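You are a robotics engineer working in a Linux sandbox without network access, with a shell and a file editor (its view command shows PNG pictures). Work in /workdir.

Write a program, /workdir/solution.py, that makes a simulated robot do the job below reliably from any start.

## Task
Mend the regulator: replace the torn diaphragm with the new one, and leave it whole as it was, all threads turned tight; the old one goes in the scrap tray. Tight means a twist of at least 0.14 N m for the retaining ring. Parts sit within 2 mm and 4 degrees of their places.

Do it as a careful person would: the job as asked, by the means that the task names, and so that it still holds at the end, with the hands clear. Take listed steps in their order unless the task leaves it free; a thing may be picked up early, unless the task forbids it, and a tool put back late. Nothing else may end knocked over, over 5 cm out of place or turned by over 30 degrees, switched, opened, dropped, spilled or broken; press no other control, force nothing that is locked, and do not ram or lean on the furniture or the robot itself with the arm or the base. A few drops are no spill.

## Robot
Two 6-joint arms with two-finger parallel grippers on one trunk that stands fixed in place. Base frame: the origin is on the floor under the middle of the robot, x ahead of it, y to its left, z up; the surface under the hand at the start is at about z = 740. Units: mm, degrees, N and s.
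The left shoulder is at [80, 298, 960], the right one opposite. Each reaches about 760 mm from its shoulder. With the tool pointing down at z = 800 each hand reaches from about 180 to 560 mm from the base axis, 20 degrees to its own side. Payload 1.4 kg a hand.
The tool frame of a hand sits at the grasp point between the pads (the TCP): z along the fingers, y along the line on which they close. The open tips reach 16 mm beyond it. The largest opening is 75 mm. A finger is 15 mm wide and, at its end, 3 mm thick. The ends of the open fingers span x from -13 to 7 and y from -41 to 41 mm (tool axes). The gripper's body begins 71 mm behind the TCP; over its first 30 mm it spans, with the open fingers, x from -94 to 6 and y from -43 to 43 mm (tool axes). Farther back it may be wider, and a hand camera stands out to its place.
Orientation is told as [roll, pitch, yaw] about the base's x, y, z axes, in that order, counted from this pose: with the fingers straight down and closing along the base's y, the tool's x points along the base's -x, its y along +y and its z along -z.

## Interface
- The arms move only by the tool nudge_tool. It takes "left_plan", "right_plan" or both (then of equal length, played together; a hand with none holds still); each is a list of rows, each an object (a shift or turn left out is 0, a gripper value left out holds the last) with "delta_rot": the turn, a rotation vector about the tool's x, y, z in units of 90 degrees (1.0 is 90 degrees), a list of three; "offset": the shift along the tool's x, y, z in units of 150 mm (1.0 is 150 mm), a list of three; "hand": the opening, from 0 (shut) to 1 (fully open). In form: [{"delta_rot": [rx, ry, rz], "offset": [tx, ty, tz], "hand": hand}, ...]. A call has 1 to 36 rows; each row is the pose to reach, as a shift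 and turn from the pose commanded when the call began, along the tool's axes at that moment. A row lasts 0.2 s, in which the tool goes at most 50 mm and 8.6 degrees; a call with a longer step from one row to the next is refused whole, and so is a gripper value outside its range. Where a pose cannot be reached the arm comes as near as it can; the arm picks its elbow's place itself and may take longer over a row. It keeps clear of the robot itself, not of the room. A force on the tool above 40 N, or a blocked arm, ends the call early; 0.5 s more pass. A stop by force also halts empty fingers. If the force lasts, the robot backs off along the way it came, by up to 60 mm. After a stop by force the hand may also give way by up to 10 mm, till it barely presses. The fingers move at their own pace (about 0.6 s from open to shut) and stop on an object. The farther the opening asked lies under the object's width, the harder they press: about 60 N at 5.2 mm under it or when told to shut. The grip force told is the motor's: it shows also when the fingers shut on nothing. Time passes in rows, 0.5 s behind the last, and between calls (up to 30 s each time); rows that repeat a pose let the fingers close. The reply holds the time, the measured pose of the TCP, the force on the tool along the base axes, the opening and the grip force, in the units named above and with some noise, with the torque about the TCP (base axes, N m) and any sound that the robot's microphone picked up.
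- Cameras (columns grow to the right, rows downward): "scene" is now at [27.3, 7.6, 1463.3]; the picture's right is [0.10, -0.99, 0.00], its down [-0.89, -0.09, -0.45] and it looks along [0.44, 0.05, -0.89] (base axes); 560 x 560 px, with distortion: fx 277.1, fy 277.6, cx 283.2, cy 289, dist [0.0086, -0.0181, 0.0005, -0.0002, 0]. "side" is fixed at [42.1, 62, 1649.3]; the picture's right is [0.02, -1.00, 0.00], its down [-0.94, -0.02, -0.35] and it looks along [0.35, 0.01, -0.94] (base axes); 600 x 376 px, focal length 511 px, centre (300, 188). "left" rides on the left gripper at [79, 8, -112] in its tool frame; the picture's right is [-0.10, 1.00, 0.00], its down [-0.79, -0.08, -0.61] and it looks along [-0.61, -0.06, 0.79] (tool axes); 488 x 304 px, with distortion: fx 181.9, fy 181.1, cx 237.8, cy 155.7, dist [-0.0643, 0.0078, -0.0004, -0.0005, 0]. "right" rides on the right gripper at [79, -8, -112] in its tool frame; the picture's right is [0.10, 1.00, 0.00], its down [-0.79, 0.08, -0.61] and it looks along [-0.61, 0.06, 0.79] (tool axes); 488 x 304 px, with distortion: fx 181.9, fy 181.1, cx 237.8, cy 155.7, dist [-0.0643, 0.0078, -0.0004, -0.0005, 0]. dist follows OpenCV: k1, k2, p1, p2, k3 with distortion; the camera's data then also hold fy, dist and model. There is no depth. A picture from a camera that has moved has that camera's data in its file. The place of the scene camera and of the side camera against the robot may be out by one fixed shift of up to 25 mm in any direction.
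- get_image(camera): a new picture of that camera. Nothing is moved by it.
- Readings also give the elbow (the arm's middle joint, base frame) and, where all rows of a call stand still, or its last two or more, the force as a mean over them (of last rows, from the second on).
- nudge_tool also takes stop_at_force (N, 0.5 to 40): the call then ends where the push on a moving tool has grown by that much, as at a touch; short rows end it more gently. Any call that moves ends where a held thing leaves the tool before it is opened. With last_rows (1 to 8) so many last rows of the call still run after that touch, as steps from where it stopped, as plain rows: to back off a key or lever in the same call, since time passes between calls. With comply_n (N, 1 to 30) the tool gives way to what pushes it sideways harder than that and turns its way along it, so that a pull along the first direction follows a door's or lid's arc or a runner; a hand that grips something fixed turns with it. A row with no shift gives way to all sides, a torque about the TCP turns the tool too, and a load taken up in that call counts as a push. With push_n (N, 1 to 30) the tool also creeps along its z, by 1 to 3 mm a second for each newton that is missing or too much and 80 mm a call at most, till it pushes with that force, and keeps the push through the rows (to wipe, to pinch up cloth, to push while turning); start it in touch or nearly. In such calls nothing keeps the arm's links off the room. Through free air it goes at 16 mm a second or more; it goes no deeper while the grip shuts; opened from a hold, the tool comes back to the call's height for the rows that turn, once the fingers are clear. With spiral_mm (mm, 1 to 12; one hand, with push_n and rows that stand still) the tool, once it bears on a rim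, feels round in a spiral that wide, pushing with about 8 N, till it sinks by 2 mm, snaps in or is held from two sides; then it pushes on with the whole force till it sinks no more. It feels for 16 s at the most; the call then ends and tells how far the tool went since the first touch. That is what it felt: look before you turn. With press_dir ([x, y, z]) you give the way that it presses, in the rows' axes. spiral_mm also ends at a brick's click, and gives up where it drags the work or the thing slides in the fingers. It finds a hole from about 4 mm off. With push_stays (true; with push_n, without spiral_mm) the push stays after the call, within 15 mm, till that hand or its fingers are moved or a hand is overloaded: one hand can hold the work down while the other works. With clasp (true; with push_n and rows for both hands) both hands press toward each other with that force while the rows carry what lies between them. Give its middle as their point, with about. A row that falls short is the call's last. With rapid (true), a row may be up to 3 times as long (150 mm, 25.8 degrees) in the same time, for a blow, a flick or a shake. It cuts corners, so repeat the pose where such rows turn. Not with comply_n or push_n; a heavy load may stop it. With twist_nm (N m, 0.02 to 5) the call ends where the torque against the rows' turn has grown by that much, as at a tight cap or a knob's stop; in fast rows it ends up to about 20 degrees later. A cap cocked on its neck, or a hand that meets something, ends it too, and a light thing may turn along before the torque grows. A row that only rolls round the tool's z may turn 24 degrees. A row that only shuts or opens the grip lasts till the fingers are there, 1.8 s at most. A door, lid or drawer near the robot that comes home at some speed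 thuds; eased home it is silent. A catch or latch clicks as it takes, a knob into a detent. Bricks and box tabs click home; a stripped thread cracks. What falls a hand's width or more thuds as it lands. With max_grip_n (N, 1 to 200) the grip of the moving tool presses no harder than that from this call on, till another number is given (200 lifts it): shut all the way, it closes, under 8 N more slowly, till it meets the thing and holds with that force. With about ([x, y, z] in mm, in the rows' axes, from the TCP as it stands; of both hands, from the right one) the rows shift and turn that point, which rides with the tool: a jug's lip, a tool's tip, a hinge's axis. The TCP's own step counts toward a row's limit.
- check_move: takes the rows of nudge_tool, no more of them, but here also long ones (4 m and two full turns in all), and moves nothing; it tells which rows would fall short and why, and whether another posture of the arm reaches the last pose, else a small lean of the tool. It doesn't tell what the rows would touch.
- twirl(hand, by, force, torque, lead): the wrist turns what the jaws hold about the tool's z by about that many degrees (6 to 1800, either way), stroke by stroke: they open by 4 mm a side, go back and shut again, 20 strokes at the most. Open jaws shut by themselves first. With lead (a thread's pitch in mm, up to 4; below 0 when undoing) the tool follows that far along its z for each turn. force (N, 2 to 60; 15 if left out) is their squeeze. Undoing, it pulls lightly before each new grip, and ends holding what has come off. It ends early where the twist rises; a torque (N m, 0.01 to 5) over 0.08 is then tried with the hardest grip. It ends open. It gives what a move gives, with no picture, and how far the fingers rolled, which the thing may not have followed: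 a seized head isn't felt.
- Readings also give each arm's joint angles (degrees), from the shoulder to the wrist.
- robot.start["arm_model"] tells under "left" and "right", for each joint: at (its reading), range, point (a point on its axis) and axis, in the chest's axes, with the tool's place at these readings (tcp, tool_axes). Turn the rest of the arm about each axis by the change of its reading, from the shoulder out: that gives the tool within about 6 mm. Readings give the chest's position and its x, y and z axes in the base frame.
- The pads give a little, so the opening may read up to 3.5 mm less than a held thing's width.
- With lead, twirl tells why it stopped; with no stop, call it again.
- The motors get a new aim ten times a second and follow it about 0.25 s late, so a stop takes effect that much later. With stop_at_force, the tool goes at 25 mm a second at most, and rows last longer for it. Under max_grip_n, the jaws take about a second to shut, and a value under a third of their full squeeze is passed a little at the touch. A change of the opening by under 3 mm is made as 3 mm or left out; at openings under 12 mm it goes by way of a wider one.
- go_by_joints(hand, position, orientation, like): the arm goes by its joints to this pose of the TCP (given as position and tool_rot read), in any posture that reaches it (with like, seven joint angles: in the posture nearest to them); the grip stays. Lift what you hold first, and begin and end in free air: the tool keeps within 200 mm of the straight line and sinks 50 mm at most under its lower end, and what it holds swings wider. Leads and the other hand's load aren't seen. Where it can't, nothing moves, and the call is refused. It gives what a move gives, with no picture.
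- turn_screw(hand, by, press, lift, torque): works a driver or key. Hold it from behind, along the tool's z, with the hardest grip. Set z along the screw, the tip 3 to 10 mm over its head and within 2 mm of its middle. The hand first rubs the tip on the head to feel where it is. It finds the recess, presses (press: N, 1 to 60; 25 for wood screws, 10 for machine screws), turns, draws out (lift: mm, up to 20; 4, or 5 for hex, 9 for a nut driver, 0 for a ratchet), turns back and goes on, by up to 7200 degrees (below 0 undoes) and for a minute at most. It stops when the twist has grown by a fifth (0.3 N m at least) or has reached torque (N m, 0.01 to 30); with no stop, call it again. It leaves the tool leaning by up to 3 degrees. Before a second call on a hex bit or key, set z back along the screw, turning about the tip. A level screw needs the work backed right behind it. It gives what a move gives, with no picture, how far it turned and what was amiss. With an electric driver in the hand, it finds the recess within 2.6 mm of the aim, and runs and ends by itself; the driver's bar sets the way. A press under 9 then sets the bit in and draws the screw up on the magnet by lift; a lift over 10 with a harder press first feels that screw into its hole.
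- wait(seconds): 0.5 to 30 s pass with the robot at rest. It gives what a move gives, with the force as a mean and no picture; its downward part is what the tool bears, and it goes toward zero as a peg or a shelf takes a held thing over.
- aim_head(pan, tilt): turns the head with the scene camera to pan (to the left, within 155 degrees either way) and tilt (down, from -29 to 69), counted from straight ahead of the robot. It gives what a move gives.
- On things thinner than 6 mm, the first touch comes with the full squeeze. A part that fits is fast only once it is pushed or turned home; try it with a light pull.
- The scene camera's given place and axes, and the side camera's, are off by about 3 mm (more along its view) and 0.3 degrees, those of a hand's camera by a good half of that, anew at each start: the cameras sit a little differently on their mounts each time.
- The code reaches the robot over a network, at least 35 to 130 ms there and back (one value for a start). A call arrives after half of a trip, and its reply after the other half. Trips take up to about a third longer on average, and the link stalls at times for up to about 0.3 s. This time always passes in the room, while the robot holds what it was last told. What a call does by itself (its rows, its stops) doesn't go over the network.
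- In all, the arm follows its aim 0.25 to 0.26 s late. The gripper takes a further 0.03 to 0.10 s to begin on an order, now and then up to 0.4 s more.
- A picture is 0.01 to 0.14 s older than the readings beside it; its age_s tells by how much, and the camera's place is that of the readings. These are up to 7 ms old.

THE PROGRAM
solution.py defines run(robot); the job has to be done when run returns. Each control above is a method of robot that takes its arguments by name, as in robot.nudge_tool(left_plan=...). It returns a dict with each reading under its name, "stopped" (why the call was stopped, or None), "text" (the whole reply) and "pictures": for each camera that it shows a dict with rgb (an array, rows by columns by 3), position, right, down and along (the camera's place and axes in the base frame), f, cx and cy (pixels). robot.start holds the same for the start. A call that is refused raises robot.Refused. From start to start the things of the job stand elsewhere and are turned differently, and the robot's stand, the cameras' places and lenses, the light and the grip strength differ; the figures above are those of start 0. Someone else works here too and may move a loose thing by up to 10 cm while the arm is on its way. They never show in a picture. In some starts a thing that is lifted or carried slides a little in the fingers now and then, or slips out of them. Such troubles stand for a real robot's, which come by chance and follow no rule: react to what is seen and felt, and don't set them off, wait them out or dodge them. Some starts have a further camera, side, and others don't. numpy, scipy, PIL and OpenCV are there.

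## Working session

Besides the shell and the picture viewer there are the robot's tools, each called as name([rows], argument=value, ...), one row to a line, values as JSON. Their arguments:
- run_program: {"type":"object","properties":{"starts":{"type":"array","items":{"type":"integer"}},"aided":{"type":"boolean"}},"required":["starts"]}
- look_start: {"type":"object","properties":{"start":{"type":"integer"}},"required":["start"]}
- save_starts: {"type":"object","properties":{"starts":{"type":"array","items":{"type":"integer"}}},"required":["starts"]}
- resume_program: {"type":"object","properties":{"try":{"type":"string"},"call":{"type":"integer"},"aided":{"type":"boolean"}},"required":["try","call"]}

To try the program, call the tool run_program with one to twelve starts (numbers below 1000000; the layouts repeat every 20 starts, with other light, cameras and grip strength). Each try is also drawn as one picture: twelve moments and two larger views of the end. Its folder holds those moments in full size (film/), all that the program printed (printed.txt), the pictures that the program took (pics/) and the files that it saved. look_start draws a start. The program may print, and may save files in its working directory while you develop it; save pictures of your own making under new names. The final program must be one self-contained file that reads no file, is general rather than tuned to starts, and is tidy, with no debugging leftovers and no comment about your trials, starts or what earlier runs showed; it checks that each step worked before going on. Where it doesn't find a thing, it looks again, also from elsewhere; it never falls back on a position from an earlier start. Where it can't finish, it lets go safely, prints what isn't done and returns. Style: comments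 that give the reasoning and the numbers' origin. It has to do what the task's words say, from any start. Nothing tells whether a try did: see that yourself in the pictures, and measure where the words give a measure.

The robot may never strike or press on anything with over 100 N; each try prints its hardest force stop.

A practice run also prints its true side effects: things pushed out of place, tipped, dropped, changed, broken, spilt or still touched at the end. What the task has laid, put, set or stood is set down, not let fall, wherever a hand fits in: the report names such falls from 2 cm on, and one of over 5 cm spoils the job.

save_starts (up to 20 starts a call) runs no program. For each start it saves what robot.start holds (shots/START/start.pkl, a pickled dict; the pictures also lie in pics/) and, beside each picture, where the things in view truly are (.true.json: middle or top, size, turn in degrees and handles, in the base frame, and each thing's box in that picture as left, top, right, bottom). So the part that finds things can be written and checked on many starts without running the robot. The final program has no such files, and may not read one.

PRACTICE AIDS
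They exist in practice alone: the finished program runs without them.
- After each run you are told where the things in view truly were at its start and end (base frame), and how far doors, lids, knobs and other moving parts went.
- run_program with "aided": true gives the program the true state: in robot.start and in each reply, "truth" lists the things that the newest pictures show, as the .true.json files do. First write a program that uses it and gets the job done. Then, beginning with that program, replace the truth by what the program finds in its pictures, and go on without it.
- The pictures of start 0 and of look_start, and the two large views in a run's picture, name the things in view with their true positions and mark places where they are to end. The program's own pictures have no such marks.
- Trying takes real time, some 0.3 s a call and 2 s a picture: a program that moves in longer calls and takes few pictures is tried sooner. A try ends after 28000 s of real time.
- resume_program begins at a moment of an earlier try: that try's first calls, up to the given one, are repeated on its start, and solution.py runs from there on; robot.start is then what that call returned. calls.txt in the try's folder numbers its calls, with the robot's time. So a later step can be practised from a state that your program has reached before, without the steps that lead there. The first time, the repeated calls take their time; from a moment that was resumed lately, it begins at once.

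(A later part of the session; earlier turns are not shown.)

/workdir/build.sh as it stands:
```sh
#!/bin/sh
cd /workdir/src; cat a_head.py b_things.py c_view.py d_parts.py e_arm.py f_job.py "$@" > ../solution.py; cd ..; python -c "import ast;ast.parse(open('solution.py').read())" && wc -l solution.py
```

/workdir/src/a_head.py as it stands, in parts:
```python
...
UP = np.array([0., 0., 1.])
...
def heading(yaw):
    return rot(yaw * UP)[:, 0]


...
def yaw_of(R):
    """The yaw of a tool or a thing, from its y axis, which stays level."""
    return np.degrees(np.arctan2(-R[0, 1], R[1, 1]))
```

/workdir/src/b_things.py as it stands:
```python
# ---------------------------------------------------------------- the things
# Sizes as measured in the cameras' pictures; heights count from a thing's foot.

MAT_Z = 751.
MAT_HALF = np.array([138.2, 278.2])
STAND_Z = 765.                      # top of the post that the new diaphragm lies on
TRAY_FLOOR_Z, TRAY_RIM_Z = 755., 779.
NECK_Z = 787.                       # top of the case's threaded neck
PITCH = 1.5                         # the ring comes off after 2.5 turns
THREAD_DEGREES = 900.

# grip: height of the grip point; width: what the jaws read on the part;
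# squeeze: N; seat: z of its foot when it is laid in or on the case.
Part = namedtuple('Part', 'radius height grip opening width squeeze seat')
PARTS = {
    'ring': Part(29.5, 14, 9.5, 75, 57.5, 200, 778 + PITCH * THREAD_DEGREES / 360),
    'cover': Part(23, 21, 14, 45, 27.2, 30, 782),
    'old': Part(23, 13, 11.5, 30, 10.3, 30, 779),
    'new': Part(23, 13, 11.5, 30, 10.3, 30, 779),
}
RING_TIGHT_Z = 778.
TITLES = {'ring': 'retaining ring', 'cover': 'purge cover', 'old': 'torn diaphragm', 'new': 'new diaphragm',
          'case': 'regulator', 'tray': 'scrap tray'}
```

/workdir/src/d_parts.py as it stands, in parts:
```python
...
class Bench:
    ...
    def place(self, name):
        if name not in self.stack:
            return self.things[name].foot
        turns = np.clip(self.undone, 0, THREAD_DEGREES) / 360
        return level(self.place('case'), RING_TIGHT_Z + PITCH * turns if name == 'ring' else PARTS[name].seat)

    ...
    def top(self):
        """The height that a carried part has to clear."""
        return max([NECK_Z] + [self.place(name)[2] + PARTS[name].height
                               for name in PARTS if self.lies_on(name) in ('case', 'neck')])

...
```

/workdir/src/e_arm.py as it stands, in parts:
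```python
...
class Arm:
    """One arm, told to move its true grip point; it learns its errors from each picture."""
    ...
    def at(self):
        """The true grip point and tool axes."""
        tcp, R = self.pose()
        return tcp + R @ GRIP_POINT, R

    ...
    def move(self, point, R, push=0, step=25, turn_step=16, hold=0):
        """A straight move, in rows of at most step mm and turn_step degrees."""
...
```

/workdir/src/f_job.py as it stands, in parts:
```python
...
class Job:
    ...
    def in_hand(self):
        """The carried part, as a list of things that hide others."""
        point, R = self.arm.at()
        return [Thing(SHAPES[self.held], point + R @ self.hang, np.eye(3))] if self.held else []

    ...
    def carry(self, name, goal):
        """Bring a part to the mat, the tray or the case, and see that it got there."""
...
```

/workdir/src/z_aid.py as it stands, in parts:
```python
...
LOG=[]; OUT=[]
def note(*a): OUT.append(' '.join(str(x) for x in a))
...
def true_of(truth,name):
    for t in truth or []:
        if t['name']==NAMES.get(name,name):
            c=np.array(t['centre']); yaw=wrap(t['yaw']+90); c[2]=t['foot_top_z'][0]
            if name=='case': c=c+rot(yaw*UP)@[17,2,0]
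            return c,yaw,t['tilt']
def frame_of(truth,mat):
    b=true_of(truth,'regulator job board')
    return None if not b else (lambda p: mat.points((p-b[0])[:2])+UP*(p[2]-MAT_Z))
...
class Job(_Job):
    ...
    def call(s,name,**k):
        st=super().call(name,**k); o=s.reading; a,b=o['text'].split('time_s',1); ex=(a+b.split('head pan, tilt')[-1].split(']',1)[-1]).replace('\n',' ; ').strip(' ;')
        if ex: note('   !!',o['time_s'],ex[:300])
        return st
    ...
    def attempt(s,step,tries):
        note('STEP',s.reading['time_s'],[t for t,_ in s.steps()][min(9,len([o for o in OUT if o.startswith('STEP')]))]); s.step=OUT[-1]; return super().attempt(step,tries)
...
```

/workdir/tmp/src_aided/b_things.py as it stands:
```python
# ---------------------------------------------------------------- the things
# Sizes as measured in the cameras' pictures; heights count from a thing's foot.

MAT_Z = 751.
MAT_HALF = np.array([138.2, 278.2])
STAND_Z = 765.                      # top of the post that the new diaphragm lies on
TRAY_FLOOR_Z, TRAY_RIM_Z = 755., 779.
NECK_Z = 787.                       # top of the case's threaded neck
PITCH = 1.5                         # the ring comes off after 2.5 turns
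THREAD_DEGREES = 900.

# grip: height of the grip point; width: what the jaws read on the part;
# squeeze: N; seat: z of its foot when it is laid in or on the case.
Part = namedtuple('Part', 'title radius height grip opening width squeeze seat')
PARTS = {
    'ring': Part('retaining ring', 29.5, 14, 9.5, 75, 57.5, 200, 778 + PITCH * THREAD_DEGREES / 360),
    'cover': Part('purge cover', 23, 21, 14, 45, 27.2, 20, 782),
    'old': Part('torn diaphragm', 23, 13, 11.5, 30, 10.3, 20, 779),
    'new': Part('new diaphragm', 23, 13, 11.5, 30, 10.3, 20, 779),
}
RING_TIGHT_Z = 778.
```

```bash
cd /workdir; cut -c1-170 runs/021_start25/notes.txt | sed -n '1,32p;50,175p'
```

```text
STEP 0.0 find the work
   #1 see case OK 0.68 [488.1  23.8 751. ] -2 err [-0.2 -0.2  0. ] tilt 0 yawerr -2 edges None
   #1 see tray OK 0.86 [ 524.3 -173.   751. ] None err [ 6.1 -2.   0. ] tilt 0 edges None
   #1 see new OK 0.77 [432.6 159.5 765. ] stand err [-0.8  0.5  0. ] tilt 0 edges None
STEP 5.6 take the retaining ring off
   #6 see case OK 0.63 [487.6  23.8 751. ] -2 err [-0.7 -0.2  0. ] tilt 0 yawerr -2 edges 140
  grasp ring   t26 left [487.4  22.1 787.6] aim [-0.2 -1.6  0.1] yaw -63 F [-1.6  0.  -0.5] Tz -0.01 w 57.8 58.5
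  push 27      t28 left [483.1  22.1 779.8] aim [-4.3 -0.1 -7.7] yaw -63 F [ 1.   0.9 26.1] Tz -0.04 w 57.8 57.9
  push 27      t29 left [485.3  25.  779.7] aim [-2.   2.9 -7.9] yaw -3 F [-0.7  0.9 25.1] Tz -0.08 w 57.8 57.5
   #7 see case OK 0.82 [487.8  24.8 751. ] -0 err [-0.5  0.5  0. ] tilt 0 yawerr -1 edges 84
  STROKE (60, 27.0) {} (False, np.float64(0.0332321821635137)) undone 58 true rel 60.0
   #8 see case OK 0.73 [486.8  24.5 751. ] -1 err [-1.5  0.2  0. ] tilt 0 yawerr -2 edges 149
  grasp ring   t42 left [487.2  24.  787.3] aim [ 0.4 -0.6 -0.5] yaw -121 F [ 0.7 -0.1  1.5] Tz 0.00 w 58.0 58.1
  push 10      t43 left [486.8  24.7 784.9] aim [-0.4  0.7 -2.4] yaw -120 F [-3.   3.6  7.6] Tz -0.03 w 58.0 58.3
  push 10      t47 left [487.5  25.3 785.9] aim [ 0.3  1.4 -1.4] yaw 55 F [-2.5  1.1  8.5] Tz -0.03 w 58.0 57.9
   #9 see case OK 0.80 [486.8  24.8 751. ] 6 err [-0.3  1.3  0. ] tilt 0 yawerr 1 edges 158
  STROKE (np.float64(931.8173737084337), 10.0) {} (False, np.float64(0.03986395324385669)) undone 227 true rel -127.0
   #10 see case OK 0.71 [485.8  24.  751. ] 0 err [-1.3  0.5  0. ] tilt 0 yawerr -5 edges 149
  grasp ring   t62 left [484.3  25.  784.4] aim [-1.6  1.  -4. ] yaw -121 F [ 0.6 -0.4 -0.8] Tz 0.02 w 58.0 58.5
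  push 10      t63 left [484.   24.7 782.8] aim [-0.3 -0.3 -1.6] yaw -121 F [ 4.  -1.2  8.3] Tz 0.02 w 58.0 58.1
  push 10      t67 left [481.9  23.2 781.3] aim [-2.3 -1.8 -3.1] yaw 55 F [-4.7  2.3  6.4] Tz -0.05 w 58.0 57.9
   #11 see case OK 0.79 [483.1  21.8 751. ] 82 err [-0.6 -0.4  0. ] tilt 0 yawerr -0 edges 159
  STROKE (np.float64(763.2201378502779), 10.0) {} (False, np.float64(0.46498182522629905)) undone 321 true rel -28.0
   #12 see case OK 0.74 [482.3  21.8 751. ] 88 err [-1.4 -0.4  0. ] tilt 0 yawerr 6 edges 150
  grasp ring   t80 left [482.5  22.1 789.3] aim [0.2 0.3 0.4] yaw -121 F [ 1.3 -0.5  1.5] Tz -0.01 w 57.8 57.8
  push 10      t82 left [481.8  21.6 787.3] aim [-0.7 -0.4 -2. ] yaw -121 F [ 2.9 -0.4  9.6] Tz -0.01 w 57.8 58.0
  push 10      t86 left [482.9  22.7 787.6] aim [ 0.4  0.6 -1.6] yaw 55 F [-4.   2.5  8.1] Tz -0.10 w 57.8 58.1
   #13 see case OK 0.80 [484.3  20.8 751. ] 83 err [-1.1 -0.4  0. ] tilt 0 yawerr -0 edges 163
  STROKE (np.float64(669.4444699027505), 10.0) {} (False, np.float64(-0.02838253047356351)) undone 502 true rel 147.0
   #14 see case OK 0.75 [485.1  22.5 751. ] 87 err [-0.3  1.4  0. ] tilt 0 yawerr 4 edges 152
  grasp ring   t100 left [483.8  22.5 786.7] aim [-1.3 -0.  -2.8] yaw -121 F [-1.7  1.  -0.3] Tz 0.00 w 57.4 57.7
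  push 10      t101 left [482.9  21.1 785.1] aim [-0.9 -1.4 -1.6] yaw -121 F [ 2.9 -0.7  8.5] Tz -0.08 w 57.4 58.3
  grasp ring   t151 left [481.9  23.7 789.3] aim [ 0.3  0.2 -2. ] yaw -33 F [ 1.9 -0.9  2.1] Tz 0.04 w 58.0 57.9
   #22 held ring [ 1.6 -0.2  7.1] slid 0.4 tilt 0.7 share 0.74 False err [ 0.1 -0.1 -0.4] tilt 0
   #22 see case OK 0.83 [483.1  23.5 751. ] 83 err [ 0.9 -0.6  0. ] tilt 0 yawerr -4 edges 123
   #23 held ring [2.1 0.  7.4] slid 0.2 tilt 0.7 share 0.64 False err [ 0.7 -0.3 -0.7] tilt 0
   bare 0.98 [375.1  45.9 751. ]
  push 3       t159 left [375.2  44.7 756.5] aim [-0.2 -0.9 -2.2] yaw -39 F [-0.2  1.1  4.3] Tz -0.03 w 58.0 57.8
   #24 see ring OK 0.71 [374.6  44.6 751. ] mat err [-0.7 -0.5  0. ] tilt 0 edges 121
STEP 162.8 lift the purge cover out
   #25 see case OK 0.85 [482.1  24.  751. ] 85 err [-0.1 -0.1  0. ] tilt 0 yawerr -2 edges 143
   #26 see case OK 0.87 [482.1  23.5 751. ] 84 err [-0.1 -0.6  0. ] tilt 0 yawerr -3 edges 130
  grasp cover  t171 left [481.9  24.1 794.3] aim [-0.1  0.5 -1.7] yaw -33 F [ 1.9 -1.3  1.5] Tz -0.02 w 27.0 27.6
   #27 held cover [ 2.6  0.  12.1] slid 0.2 tilt 0.7 share 0.84 False err [-0.9  0.8  0.2] tilt 0
   bare 0.96 [370.1 -49.1 751. ]
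  push 3       t178 left [369.8 -47.9 761.4] aim [-0.2  1.1 -2. ] yaw -48 F [-1.1  1.3  6.6] Tz 0.03 w 27.2 27.3
   #28 see cover OK 0.87 [369.3 -49.  751. ] mat err [-0.  -0.1  0. ] tilt 0 edges 111
STEP 182.1 put the torn diaphragm in the scrap tray
   #33 see case OK 0.78 [481.8  22.5 751. ] 86 err [-0.1 -1.6  0. ] tilt 0 yawerr -2 edges 150
   #34 see case OK 0.80 [481.8  22.8 751. ] 87 err [-0.1 -1.3  0. ] tilt 0 yawerr -1 edges 142
  grasp old    t206 right [482.7  21.9 788.6] aim [ 0.9 -0.9 -1.9] yaw 37 F [-1.2  0.2 -0.2] Tz -0.04 w 9.9 34.5
   #35 held old [ 2.3 -0.3  9.3] slid 0.3 tilt 5.2 share 0.63 False err [ 1.9 -3.2  0.7] tilt 1
   #35 see tray OK 0.81 [ 522.8 -175.5  751. ] None err [ 4.6 -4.5  0. ] tilt 0 edges 127
  push 3       t213 right [ 521.5 -174.   763.6] aim [-1.4  1.2 -1. ] yaw 15 F [-0.7 -0.8  5.1] Tz -0.05 w 9.9 34.3
   #36 see old OK 0.83 [ 520.6 -173.   755. ] tray err [ 0.4 -1.1  0. ] tilt 0 edges 116
STEP 217.3 put the new diaphragm in
   #37 see new OK 0.91 [433.1 159.3 765. ] stand err [-0.3  0.2  0. ] tilt 0 edges 152
   #38 see new OK 0.91 [433.1 159.3 765. ] stand err [-0.3  0.2  0. ] tilt 0 edges 145
  grasp new    t233 left [432.7 159.6 775.3] aim [-0.3  0.3 -1.1] yaw -20 F [-1.1 -0.5  0.7] Tz -0.02 w 9.9 33.3
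   #39 held new [ 1.9 -0.5 10.2] slid 0.5 tilt 6.0 share 0.68 False err [-1.7 -0.5  1.2] tilt 0
   #39 see case OK 0.84 [482.3  23.3 751. ] 85 err [ 0.4 -0.8  0. ] tilt 0 yawerr -3 edges 131
   #40 held new [ 1.7 -0.7 10. ] slid 0.8 tilt 3.0 share 0.65 False err [-0.5  0.8  1.1] tilt 0
   #40 see case OK 0.88 [482.6  24.  751. ] 84 err [ 0.7 -0.1  0. ] tilt 0 yawerr -3 edges 106
  push 1       t242 left [483.9  23.2 796.7] aim [-0.3 -0.7 -0.3] yaw -33 F [ 0.8 -0.7 -0.6] Tz -0.03 w 9.9 33.2
  push 1       t244 left [479.8  25.8 797.2] aim [ 1.  -1.6  0.2] yaw -33 F [ 1.4 -1.8 -0.1] Tz 0.00 w 9.9 33.7
  push 1       t245 left [479.6  25.1 795.5] aim [-0.8 -1.3  1.4] yaw -33 F [-2.3  1.5  0.3] Tz -0.01 w 9.9 33.4
  push 3       t247 left [480.8  24.6 789.7] aim [-1.7 -0.3  0.6] yaw -33 F [-1.   0.1  2.4] Tz 0.01 w 9.9 32.9
   #41 see new OK 0.90 [482.2  24.6 779. ] neck err [0.9 0.5 0. ] tilt 0 edges 138
   #42 see case OK 0.78 [481.8  25.  751. ] 85 err [-0.4 -0.1  0. ] tilt 0 yawerr -2 edges 138
   #42 see new OK 0.90 [481.9  24.8 779. ] neck err [0.6 0.8 0. ] tilt 0 edges 138
  SITS new True off 0.2 tilt 8.5 true (array([-0.9, -1.1, 28. ]), 0)
STEP 250.8 put the purge cover back
   #43 see cover OK 0.88 [369.5 -49.  751. ] mat err [ 0.2 -0.1  0. ] tilt 0 edges 110
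   #44 see cover OK 0.88 [369.5 -49.3 751. ] mat err [ 0.2 -0.3  0. ] tilt 0 edges 107
  grasp cover  t259 left [368.6 -48.  763.2] aim [-0.9  1.2 -1.8] yaw -48 F [-0.5  0.4 -0.3] Tz 0.02 w 27.2 27.2
   #45 held cover [ 2.1 -0.5 12.8] slid 1.1 tilt 2.2 share 0.88 False err [-0.3  0.9 -0.5] tilt 0
   #45 see case OK 0.70 [481.8  25.5 751. ] 85 err [-0.4  0.4  0. ] tilt 0 yawerr -2 edges 136
   #46 held cover [ 1.9 -0.  12.6] slid 0.7 tilt 1.5 share 0.90 False err [-0.4  0.1 -0.2] tilt 0
   #46 see case OK 0.65 [482.3  25.  751. ] 84 err [ 0.1 -0.1  0. ] tilt 0 yawerr -3 edges 129
  push 1       t267 left [482.5  24.1 803.1] aim [-0.4 -0.6  3.6] yaw -33 F [-0.4 -0.8  4.4] Tz 0.00 w 27.2 27.4
  push 1       t269 left [480.1  25.9 798.1] aim [ 2.6 -2.3 -1.4] yaw -33 F [ 1.1 -0.8  0.1] Tz 0.00 w 27.2 27.8
  push 1       t270 left [480.   25.9 796.1] aim [ 0.6 -1.  -0.6] yaw -33 F [-4.1  2.1 -0.1] Tz 0.01 w 27.2 27.5
  push 3       t272 left [480.5  24.7 794.2] aim [-1.  -0.9 -0.5] yaw -33 F [-1.8  2.   1.4] Tz -0.04 w 27.2 26.6
   #47 see cover OK 0.95 [481.8  25.7 782. ] neck err [0.4 0.7 0. ] tilt 0 edges 143
   #48 see case OK 0.86 [482.6  25.5 751. ] 86 err [0.7 0.4 0. ] tilt 0 yawerr -2 edges 143
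   #48 see cover OK 0.95 [481.8  25.7 782. ] neck err [0.4 0.7 0. ] tilt 0 edges 143
  SITS cover True off 0.8 tilt 2.7 true (array([-0.6, -0.1, 31. ]), 0)
STEP 275.9 set the ring on the neck
   #49 see ring OK 0.61 [374.6  44.3 751. ] mat err [-0.7 -0.7  0. ] tilt 0 edges 124
   #50 see ring OK 0.54 [374.6  44.3 751. ] mat err [-0.7 -0.7  0. ] tilt 0 edges 111
  grasp ring   t287 left [374.3  44.4 758.5] aim [-0.3  0.1 -2. ] yaw -39 F [ 0.3  0.1 -0.6] Tz -0.02 w 58.0 58.2
   #51 held ring [0.6 0.3 6.9] slid 1.0 tilt 0.0 share 0.78 False err [0.8 1.7 1.5] tilt 0
   #51 see case OK 0.84 [481.8  26.  751. ] 85 err [-0.1  0.9  0. ] tilt 0 yawerr -3 edges 136
   #52 held ring [ 1.6 -0.2  7.5] slid 0.4 tilt 2.2 share 0.75 False err [-0.3  1.9  0.7] tilt 0
   #52 see case OK 0.72 [482.6  26.  751. ] 85 err [0.7 0.9 0. ] tilt 0 yawerr -3 edges 146
  push 1       t296 left [478.3  28.5 792.5] aim [-0.8 -0.  -2.2] yaw -33 F [-1.1  0.4  0.1] Tz 0.01 w 58.0 58.4
  push 1       t298 left [481.   27.2 791.6] aim [-3.2  1.9 -3. ] yaw -33 F [-1.1  1.1  0. ] Tz -0.02 w 58.0 57.8
  push 1       t299 left [481.8  26.  789.4] aim [-2.9  1.1 -2.3] yaw -33 F [-2.3  1.2 -1.1] Tz -0.03 w 58.0 57.9
  push 3       t301 left [482.   26.  789.6] aim [-0.6 -0.3  0.1] yaw -33 F [ 0.8 -0.1  1.9] Tz -0.01 w 58.0 57.9
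   #53 see ring OK 0.84 [482.9  26.1 781.8] neck err [ 0.6  1.  -0.2] tilt 0 edges 150
   #54 see case OK 0.84 [483.1  25.8 751. ] 85 err [0.2 0.7 0. ] tilt 0 yawerr -3 edges 150
   #54 see ring OK 0.86 [482.4  26.3 781.8] neck err [ 0.1  1.3 -0.2] tilt 0 edges 150
  SITS ring True off 0.8 tilt 2.4 true (array([-0.6, -0.1, 31. ]), 0)
STEP 304.6 turn the ring tight
   #55 see case OK 0.79 [482.8  24.3 751. ] 87 err [-0.1 -0.8  0. ] tilt 0 yawerr -1 edges 162
  grasp ring   t311 left [482.2  24.7 791.5] aim [-0.7  0.4  0.2] yaw 55 F [0.4 0.4 2.1] Tz -0.02 w 57.8 58.0
  push 10      t312 left [481.7  24.  789.8] aim [-0.5 -0.7 -1.7] yaw 55 F [ 1.1 -0.6  8.6] Tz -0.03 w 57.8 58.0
  push 10      t316 left [481.4  23.7 789.1] aim [-0.7 -1.  -2.4] yaw -121 F [ 1.  -0.7  9. ] Tz 0.03 w 57.8 57.9
   #56 see case OK 0.71 [483.8  26.  751. ] 90 err [0.6 0.9 0. ] tilt 0 yawerr 4 edges 154
  STROKE (-840.0, 10.0) {} (False, np.float64(-0.019949695133335475)) undone 721 true rel 89.0
   #57 see case OK 0.78 [482.8  24.3 751. ] 86 err [-0.4 -0.8  0. ] tilt 0 yawerr -0 edges 159
  grasp ring   t331 left [482.1  25.8 786.6] aim [-0.7  1.5 -3.9] yaw 55 F [ 0.  -1.1  0.8] Tz 0.02 w 57.6 57.5
  push 10      t332 left [482.   26.2 785. ] aim [-0.1  0.4 -1.6] yaw 55 F [ 2.5 -1.5  8.8] Tz 0.01 w 57.6 57.3
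  push 10      t336 left [481.4  25.5 784.1] aim [-0.7 -0.3 -2.4] yaw -121 F [ 1.4 -0.4  8.4] Tz 0.05 w 57.6 58.3
   #58 see case OK 0.71 [482.1  28.  751. ] 87 err [0.7 0.9 0. ] tilt 0 yawerr 4 edges 153
  STROKE (np.float64(-661.0587224963856), 10.0) {} (False, np.float64(-0.002841832019882749)) undone 545 true rel -83.0
   #59 see case OK 0.80 [481.1  25.8 751. ] 82 err [-0.3 -1.4  0. ] tilt 0 yawerr -1 edges 162
  grasp ring   t349 left [480.4  26.  787.6] aim [-0.7  0.2 -2.1] yaw 55 F [-0.7  0.5  0. ] Tz 0.02 w 57.4 57.5
  push 10      t350 left [479.6  26.  785.2] aim [-0.8  0.  -2.4] yaw 55 F [ 1.1 -0.9 11.1] Tz -0.02 w 57.4 57.9
  push 10      t354 left [479.8  25.  784.8] aim [-0.6 -1.  -2.8] yaw -121 F [-3.   1.6  8.4] Tz 0.00 w 57.4 57.9
   #60 see case OK 0.74 [482.3  28.  751. ] 86 err [0.6 1.9 0. ] tilt 0 yawerr 4 edges 153
  STROKE (np.float64(-484.61588122294404), 10.0) {} (False, np.float64(-0.01988504410746395)) undone 365 true rel 101.0
   #61 see case OK 0.79 [481.3  25.8 751. ] 82 err [-0.4 -0.4  0. ] tilt 0 yawerr -0 edges 162
  grasp ring   t369 left [480.8  26.1 786.8] aim [-0.5  0.4 -2.2] yaw 55 F [-0.7  0.2  0.5] Tz 0.03 w 57.6 58.0
  push 10      t370 left [480.4  26.5 784.9] aim [-0.3  0.3 -1.9] yaw 55 F [ 0.7 -1.1 11.8] Tz 0.02 w 57.6 57.6
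  push 10      t374 left [480.7  26.5 783.9] aim [-0.1  0.4 -2.9] yaw -121 F [-4.   2.2  7.5] Tz 0.05 w 57.6 57.9
   #62 see case OK 0.71 [479.3  28.8 751. ] 86 err [0.3 0.7 0. ] tilt 0 yawerr 5 edges 153
  STROKE (np.float64(-305.10420224023346), 10.0) {} (False, np.float64(-0.025576050452634568)) undone 185 true rel -75.0
   #63 see case OK 0.77 [478.3  27.3 751. ] 79 err [-0.7 -0.8  0. ] tilt 0 yawerr -2 edges 100
  grasp ring   t388 left [478.5  28.  787.4] aim [ 0.2  0.7 -0.9] yaw 30 F [ 0.6 -0.3  0.2] Tz 0.02 w 58.0 57.5
  push 10      t389 left [478.9  29.  785.2] aim [ 0.4  1.  -2.2] yaw 30 F [ 1.7 -2.3 12.1] Tz -0.01 w 58.0 58.1
  push 10      t392 left [477.2  26.  784.8] aim [-1.3 -2.  -2.6] yaw -95 F [-2.2  0.9  7.8] Tz 0.02 w 58.0 57.7
   #64 see case OK 0.69 [476.3  31.3 751. ] 78 err [0.  1.2 0. ] tilt 0 yawerr -2 edges 115
  STROKE (np.float64(-124.65834975867983), 10.0) {} (False, np.float64(0.008039690362213837)) undone 61 true rel 162.0
   #65 see case OK 0.78 [476.1  29.3 751. ] 80 err [-0.2 -0.8  0. ] tilt 0 yawerr -0 edges 159
  grasp ring   t406 left [477.2  29.5 787.3] aim [ 1.1  0.3 -0.4] yaw 55 F [ 0.6 -0.3  0.5] Tz -0.01 w 57.6 57.6
  push 27      t408 left [475.   29.9 780.6] aim [-2.1  0.3 -6.7] yaw 55 F [-1.9  0.9 24.9] Tz 0.02 w 57.6 57.5
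  push 27      t410 left [474.6  30.7 780. ] aim [-2.6  1.1 -7.4] yaw 44 F [ 0.5  0.8 23.5] Tz 0.00 w 57.6 58.0
  push 27      t411 left [474.6  30.7 779.7] aim [-2.5  1.2 -7.7] yaw 33 F [ 0.7 -0.7 25. ] Tz 0.04 w 57.6 57.6
  push 27      t413 left [474.2  29.8 779.7] aim [-3.   0.2 -7.6] yaw 22 F [ 0.2  0.6 24.4] Tz 0.01 w 57.6 57.8
  push 27      t414 left [473.8  29.3 779.6] aim [-3.4 -0.2 -7.7] yaw 11 F [ 0.5  0.5 24.5] Tz 0.06 w 57.6 57.9
  push 27      t416 left [473.7  28.6 779.6] aim [-3.4 -0.9 -7.7] yaw 1 F [ 0.2 -0.9 23.8] Tz 0.04 w 57.6 58.0
  push 27      t418 left [473.6  28.9 779.7] aim [-3.5 -0.6 -7.7] yaw -10 F [-0.4 -0.6 23.5] Tz 0.08 w 57.6 57.6
  push 27      t419 left [473.9  28.3 779.9] aim [-3.2 -1.2 -7.4] yaw -21 F [-0.5 -1.6 23. ] Tz 0.13 w 57.6 57.8
  push 27      t421 left [474.3  28.  779.3] aim [-2.9 -1.6 -8. ] yaw -31 F [-0.1 -1.  23.5] Tz 0.25 w 57.4 56.9
  push 27      t422 left [474.9  28.2 779.2] aim [-2.2 -1.4 -8.1] yaw -42 F [-0.5 -0.6 23.8] Tz 0.23 w 57.4 56.4
   #66 see case OK 0.71 [474.1  33.  751. ] 60 err [-1.2  0.9  0. ] tilt 0 yawerr -2 edges 150
  STROKE (-360, 27.0) {'until': 0.2} (np.True_, np.float64(0.19561108029815596)) undone -17 true rel 84.0
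STEP 427.0 set the regulator straight
   #67 see case OK 0.78 [474.3  32.5 751. ] 61 err [-0.9  0.4  0. ] tilt 0 yawerr -1 edges 90
  grasp ring   t432 left [474.9  33.  785.9] aim [ 0.6  0.5 -1.5] yaw -1 F [-0.5  0.1  0.4] Tz 0.00 w 57.2 57.9
  push 2       t439 left [488.6  24.  786.2] aim [ 0.4 -0.3  0.3] yaw -64 F [ 1.  -0.2  3.6] Tz 0.00 w 57.2 57.7
   #68 see case OK 0.69 [488.6  26.3 751. ] -0 err [0.2 1.3 0. ] tilt 0 yawerr 0 edges 139
   #69 see case OK 0.79 [488.6  26.8 751. ] -1 err [0.2 1.8 0. ] tilt 0 yawerr -0 edges 126
  grasp ring   t450 left [488.5  26.5 787.9] aim [-0.1 -0.3  0.5] yaw -31 F [-1.3  0.4 -0.1] Tz -0.02 w 58.0 57.8
  push 2       t456 left [486.3  23.9 787.7] aim [-1.2  0.4 -0.2] yaw -34 F [-2.8  3.1  1.3] Tz -0.05 w 58.0 58.1
   #70 see case OK 0.78 [487.8  25.8 751. ] -2 err [-0.6  0.4  0. ] tilt 0 yawerr 0 edges 135
STEP 460.3 take the hands away
```

View /workdir/runs/021_start25/film.png

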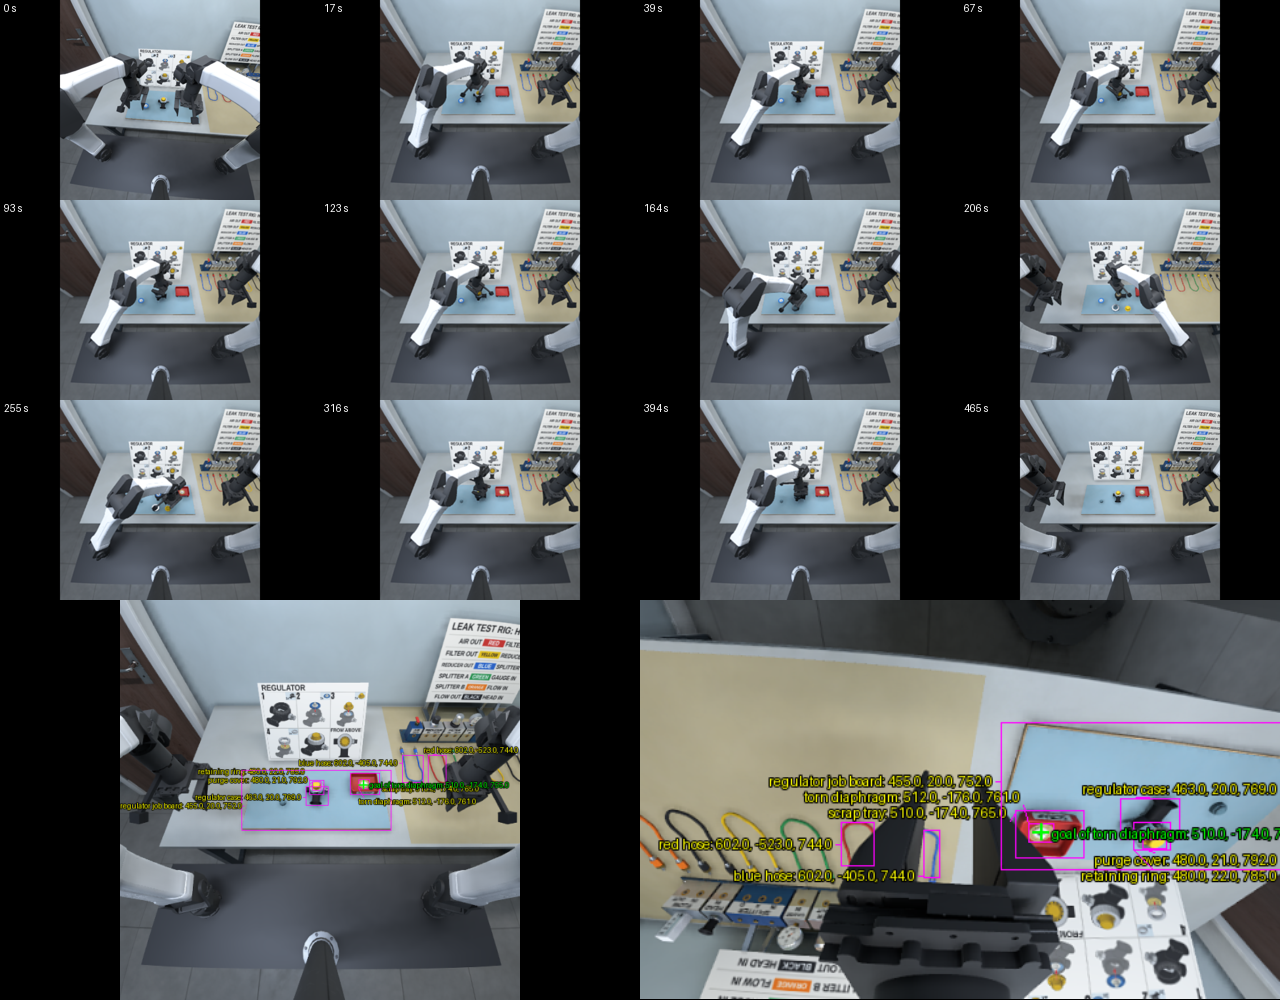

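```bash
cd /workdir; cat > src/z_seat.py <<'E'


_settle=Arm.settle
def settle(s,point,R,within=.8,step=20):
    ms=[]
    for _ in range(5):
        s.move(point,R,step=step); miss=s.at()[0]-point; ms.append(miss)
        if np.hypot(*miss[:2])<within and abs(miss[2])<1.5*within: break
    s.job.call('wait',seconds=.5); m2=s.at()[0]-point; s.job.call('wait',seconds=1.); note('   settle',*ms,'then',m2,s.at()[0]-point)
Arm.settle=settle
_Job2=Job
class Job(_Job2):
    inject=None
    def hover(s,name,above,attitude):
        R=super().hover(name,above,attitude)
        if s.inject is not None and s.held and name=='case' and above<s.bench.top()+6-MAT_Z:
            h=heading(yaw_of(R)); d=s.inject[0]*h+s.inject[1]*np.cross(UP,h)+s.inject[2]*UP
            f=frame_of(s.truth,s.bench.mat); t,c=true_of(s.truth,s.held),true_of(s.truth,'case')
            own=f and t and c and (f(t[0])-s.in_hand()[0].foot)-(f(c[0])-s.bench.place('case'))
            s.hang=s.hang-R.T@d; s.total=None if own is None else np.array([(own+d)@h,(own+d)@np.cross(UP,h),(own+d)[2]])
        return R
    def trials(s,name,n):
        rng=np.random.default_rng(int(abs(s.bench.stand[1])*100))
        for k in range(n):
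            s.inject=rng.normal(0,1,3)*[2.2,1.8,1.2]; s.total=None
            ok=s.attempt(lambda: s.carry(name,'case'),1)
            t,c=true_of(s.truth,name),true_of(s.truth,'case')
            note('TRIAL',name,'inj',s.inject,'total',s.total,'ok',ok,'true',t and c and (t[0]-c[0],t[2]),'#%d'%(len(LOG)-1)); s.inject=None
            if not ok: s.attempt(s.recover,2)
            s.attempt(lambda: s.carry(name,'mat'),5)
    def steps(s):
        st=super().steps()
        return st[:4]+[('t',lambda: s.trials('new',9)),st[4],('t',lambda: s.trials('cover',9)),st[5],('t',lambda: s.trials('ring',9))]+st[6:]
E
./build.sh z_aid.py z_seat.py
```

```text
1290 solution.py
```

run_program(starts=[23,27,30,32], aided=true)

```text
start 23: the program ran to its end; ended at 1281 s after 1162 calls; force stops 0; side effects: none; picture: runs/022_start23/film.png
truly, at the start (base frame, mm): new diaphragm middle [375.0, 155.0, 771.0], turned 90.0 degrees; purge cover middle [430.0, 20.0, 792.0], turned -90.0 degrees; retaining ring middle [430.0, 20.0, 785.0], turned -90.0 degrees; scrap top [460.0, -175.0, 755.0], turned -90.0 degrees; regulator case middle [413.0, 18.0, 769.0], turned -90.0 degrees; scrap tray middle [460.0, -175.0, 765.0], turned -90.0 degrees; regulator job board middle [405.0, 20.0, 752.0], turned -90.0 degrees; regulator leaflet middle [671.0, -79.0, 873.0], turned -92.0 degrees; blue hose middle [552.0, -405.0, 744.0]
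truly, at the end (base frame, mm): new diaphragm middle [416.0, 49.0, 785.0], turned 91.0 degrees; purge cover middle [430.0, 45.0, 800.0], turned -93.0 degrees; retaining ring middle [454.0, 128.0, 758.0], turned -141.0 degrees; torn diaphragm middle [464.0, -178.0, 761.0], turned -107.0 degrees; scrap top [460.0, -175.0, 755.0], turned -90.0 degrees; scrap tray middle [460.0, -175.0, 765.0], turned -90.0 degrees; blue hose middle [552.0, -405.0, 744.0]; red hose middle [552.0, -523.0, 744.0]; regulator case middle [408.0, 33.0, 769.0], turned -34.0 degrees; blue hose plug middle [658.0, -373.0, 747.0], turned -90.0 degrees; regulator job board middle [405.0, 20.0, 752.0], turned -90.0 degrees; blue hose plug middle [658.0, -437.0, 747.0], turned -90.0 degrees; red hose plug middle [658.0, -491.0, 747.0], turned -90.0 degrees
Trouble: the purge cover does not lie as it should.
Trouble: stopped in row 1 (left hand): the held thing left the tool; the commanded pose is now the measured one.
Trouble: the purge cover does not lie as it should.
Trouble: the fingers get no proper hold of the purge cover.
Trouble: the purge cover has shifted in the fingers.
Trouble: the purge cover does not lie as it should.
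Trouble: the purge cover does not stay in one place.
Trouble: the purge cover does not stay in one place.
Trouble: the fingers get no proper hold of the purge cover.
Trouble: the purge cover does not stay in one place.
Trouble: the fingers get no proper hold of the purge cover.
Trouble: the purge cover does not stay in one place.
Trouble: the fingers get no proper hold of the purge cover.
Trouble: the fingers get no proper hold of the purge cover.
Trouble: the purge cover does not stay in one place.
Not done: put the purge cover back; t; set the ring on the neck; turn the ring tight; set the regulator straight; take the hands away.

start 27: the simulator could not run this start; take another

start 30: the program ran to its end; ended at 1226 s after 1048 calls; force stops 0; side effects: ss case was pushed out of place; picture: runs/022_start30/film.png
truly, at the start (base frame, mm): new diaphragm middle [325.0, 105.0, 771.0], turned 90.0 degrees; purge cover middle [380.0, -30.0, 792.0], turned -90.0 degrees; retaining ring middle [380.0, -30.0, 785.0], turned -90.0 degrees; scrap top [410.0, -225.0, 755.0], turned -90.0 degrees; regulator case middle [363.0, -32.0, 769.0], turned -90.0 degrees; regulator job board middle [355.0, -30.0, 752.0], turned -90.0 degrees; scrap tray middle [410.0, -225.0, 765.0], turned -90.0 degrees; regulator leaflet middle [611.0, -90.0, 873.0], turned -91.0 degrees
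truly, at the end (base frame, mm): new diaphragm middle [408.0, 181.0, 785.0], turned 107.0 degrees; purge cover middle [467.0, 287.0, 756.0], turned 115.0 degrees; retaining ring middle [317.0, -135.0, 758.0], turned -160.0 degrees; torn diaphragm middle [415.0, -223.0, 761.0], turned -110.0 degrees; scrap top [410.0, -225.0, 755.0], turned -90.0 degrees; scrap tray middle [410.0, -225.0, 765.0], turned -90.0 degrees; regulator case middle [409.0, 164.0, 769.0], turned -6.0 degrees; blue hose middle [502.0, -455.0, 744.0]; red hose middle [502.0, -573.0, 744.0]; blue hose plug middle [607.0, -423.0, 747.0], turned -90.0 degrees; blue hose plug middle [607.0, -487.0, 747.0], turned -90.0 degrees; regulator job board middle [355.0, -30.0, 752.0], turned -90.0 degrees; red hose plug middle [607.0, -541.0, 747.0], turned -90.0 degrees; regulator leaflet middle [611.0, -90.0, 873.0], turned -91.0 degrees; red hose plug middle [607.0, -605.0, 747.0], turned -90.0 degrees
Trouble: the new diaphragm does not lie as it should.
Trouble: the new diaphragm does not lie as it should.
Trouble: the purge cover does not lie as it should.
Trouble: the fingers get no proper hold of the purge cover.
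Trouble: the purge cover does not stay in one place.
Trouble: the purge cover does not stay in one place.
Trouble: the fingers get no proper hold of the purge cover.
Trouble: the fingers get no proper hold of the purge cover.
Trouble: the fingers get no proper hold of the purge cover.
Trouble: the fingers get no proper hold of the purge cover.
Trouble: the fingers get no proper hold of the purge cover.
Trouble: the fingers get no proper hold of the purge cover.
Trouble: the purge cover is nowhere to be seen.
Trouble: the purge cover is nowhere to be seen.
Trouble: the purge cover is nowhere to be seen.
Trouble: the purge cover is nowhere to be seen.
Trouble: the purge cover is nowhere to be seen.
Trouble: the purge cover is nowhere to be seen.
Trouble: the purge cover is nowhere to be seen.
Trouble: the purge cover is nowhere to be seen.
Trouble: the purge cover is nowhere to be seen.
Not done: put the purge cover back; t; set the ring on the neck; turn the ring tight; set the regulator straight; take the hands away.

start 32: the program did not end by itself; ended at 699 s after 648 calls; force stops 0; side effects: none; picture: runs/022_start32/film.png
truly, at the start (base frame, mm): new diaphragm middle [275.0, 155.0, 771.0], turned 90.0 degrees; purge cover middle [330.0, 20.0, 792.0], turned -90.0 degrees; retaining ring middle [330.0, 20.0, 785.0], turned -90.0 degrees; scrap top [360.0, -175.0, 755.0], turned -90.0 degrees; regulator case middle [313.0, 18.0, 769.0], turned -90.0 degrees; scrap tray middle [360.0, -175.0, 765.0], turned -90.0 degrees; regulator job board middle [305.0, 20.0, 752.0], turned -90.0 degrees; regulator leaflet middle [600.0, 11.0, 873.0], turned -92.0 degrees
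truly, at the end (base frame, mm): new diaphragm middle [321.0, 26.0, 785.0], turned 102.0 degrees; purge cover middle [333.0, 26.0, 800.0], turned -89.0 degrees; retaining ring middle [398.0, 99.0, 758.0], turned -138.0 degrees; torn diaphragm middle [362.0, -179.0, 761.0], turned -109.0 degrees; scrap top [360.0, -175.0, 755.0], turned -90.0 degrees; regulator case middle [305.0, 20.0, 769.0], turned -75.0 degrees; regulator job board middle [305.0, 20.0, 752.0], turned -90.0 degrees; scrap tray middle [360.0, -175.0, 765.0], turned -90.0 degrees; regulator leaflet middle [600.0, 11.0, 873.0], turned -92.0 degrees; blue hose middle [452.0, -405.0, 744.0]; red hose middle [452.0, -523.0, 744.0]; blue hose plug middle [557.0, -373.0, 747.0], turned -90.0 degrees; blue hose plug middle [557.0, -437.0, 747.0], turned -90.0 degrees; red hose plug middle [557.0, -491.0, 747.0], turned -90.0 degrees; red hose plug middle [557.0, -555.0, 747.0], turned -90.0 degrees; green hose plug middle [557.0, -609.0, 747.0], turned -90.0 degrees
Trouble: the new diaphragm does not lie as it should.
Trouble: the new diaphragm has shifted in the fingers.
Trouble: the new diaphragm has shifted in the fingers.
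Trouble: the new diaphragm has shifted in the fingers.
Trouble: the new diaphragm has shifted in the fingers.
Trouble: the new diaphragm has shifted in the fingers.
Trouble: the new diaphragm has shifted in the fingers.
Trouble: the purge cover does not lie as it should.
Trouble: the purge cover does not lie as it should.
Trouble: the fingers get no proper hold of the purge cover.
Trouble: the fingers get no proper hold of the purge cover.
```

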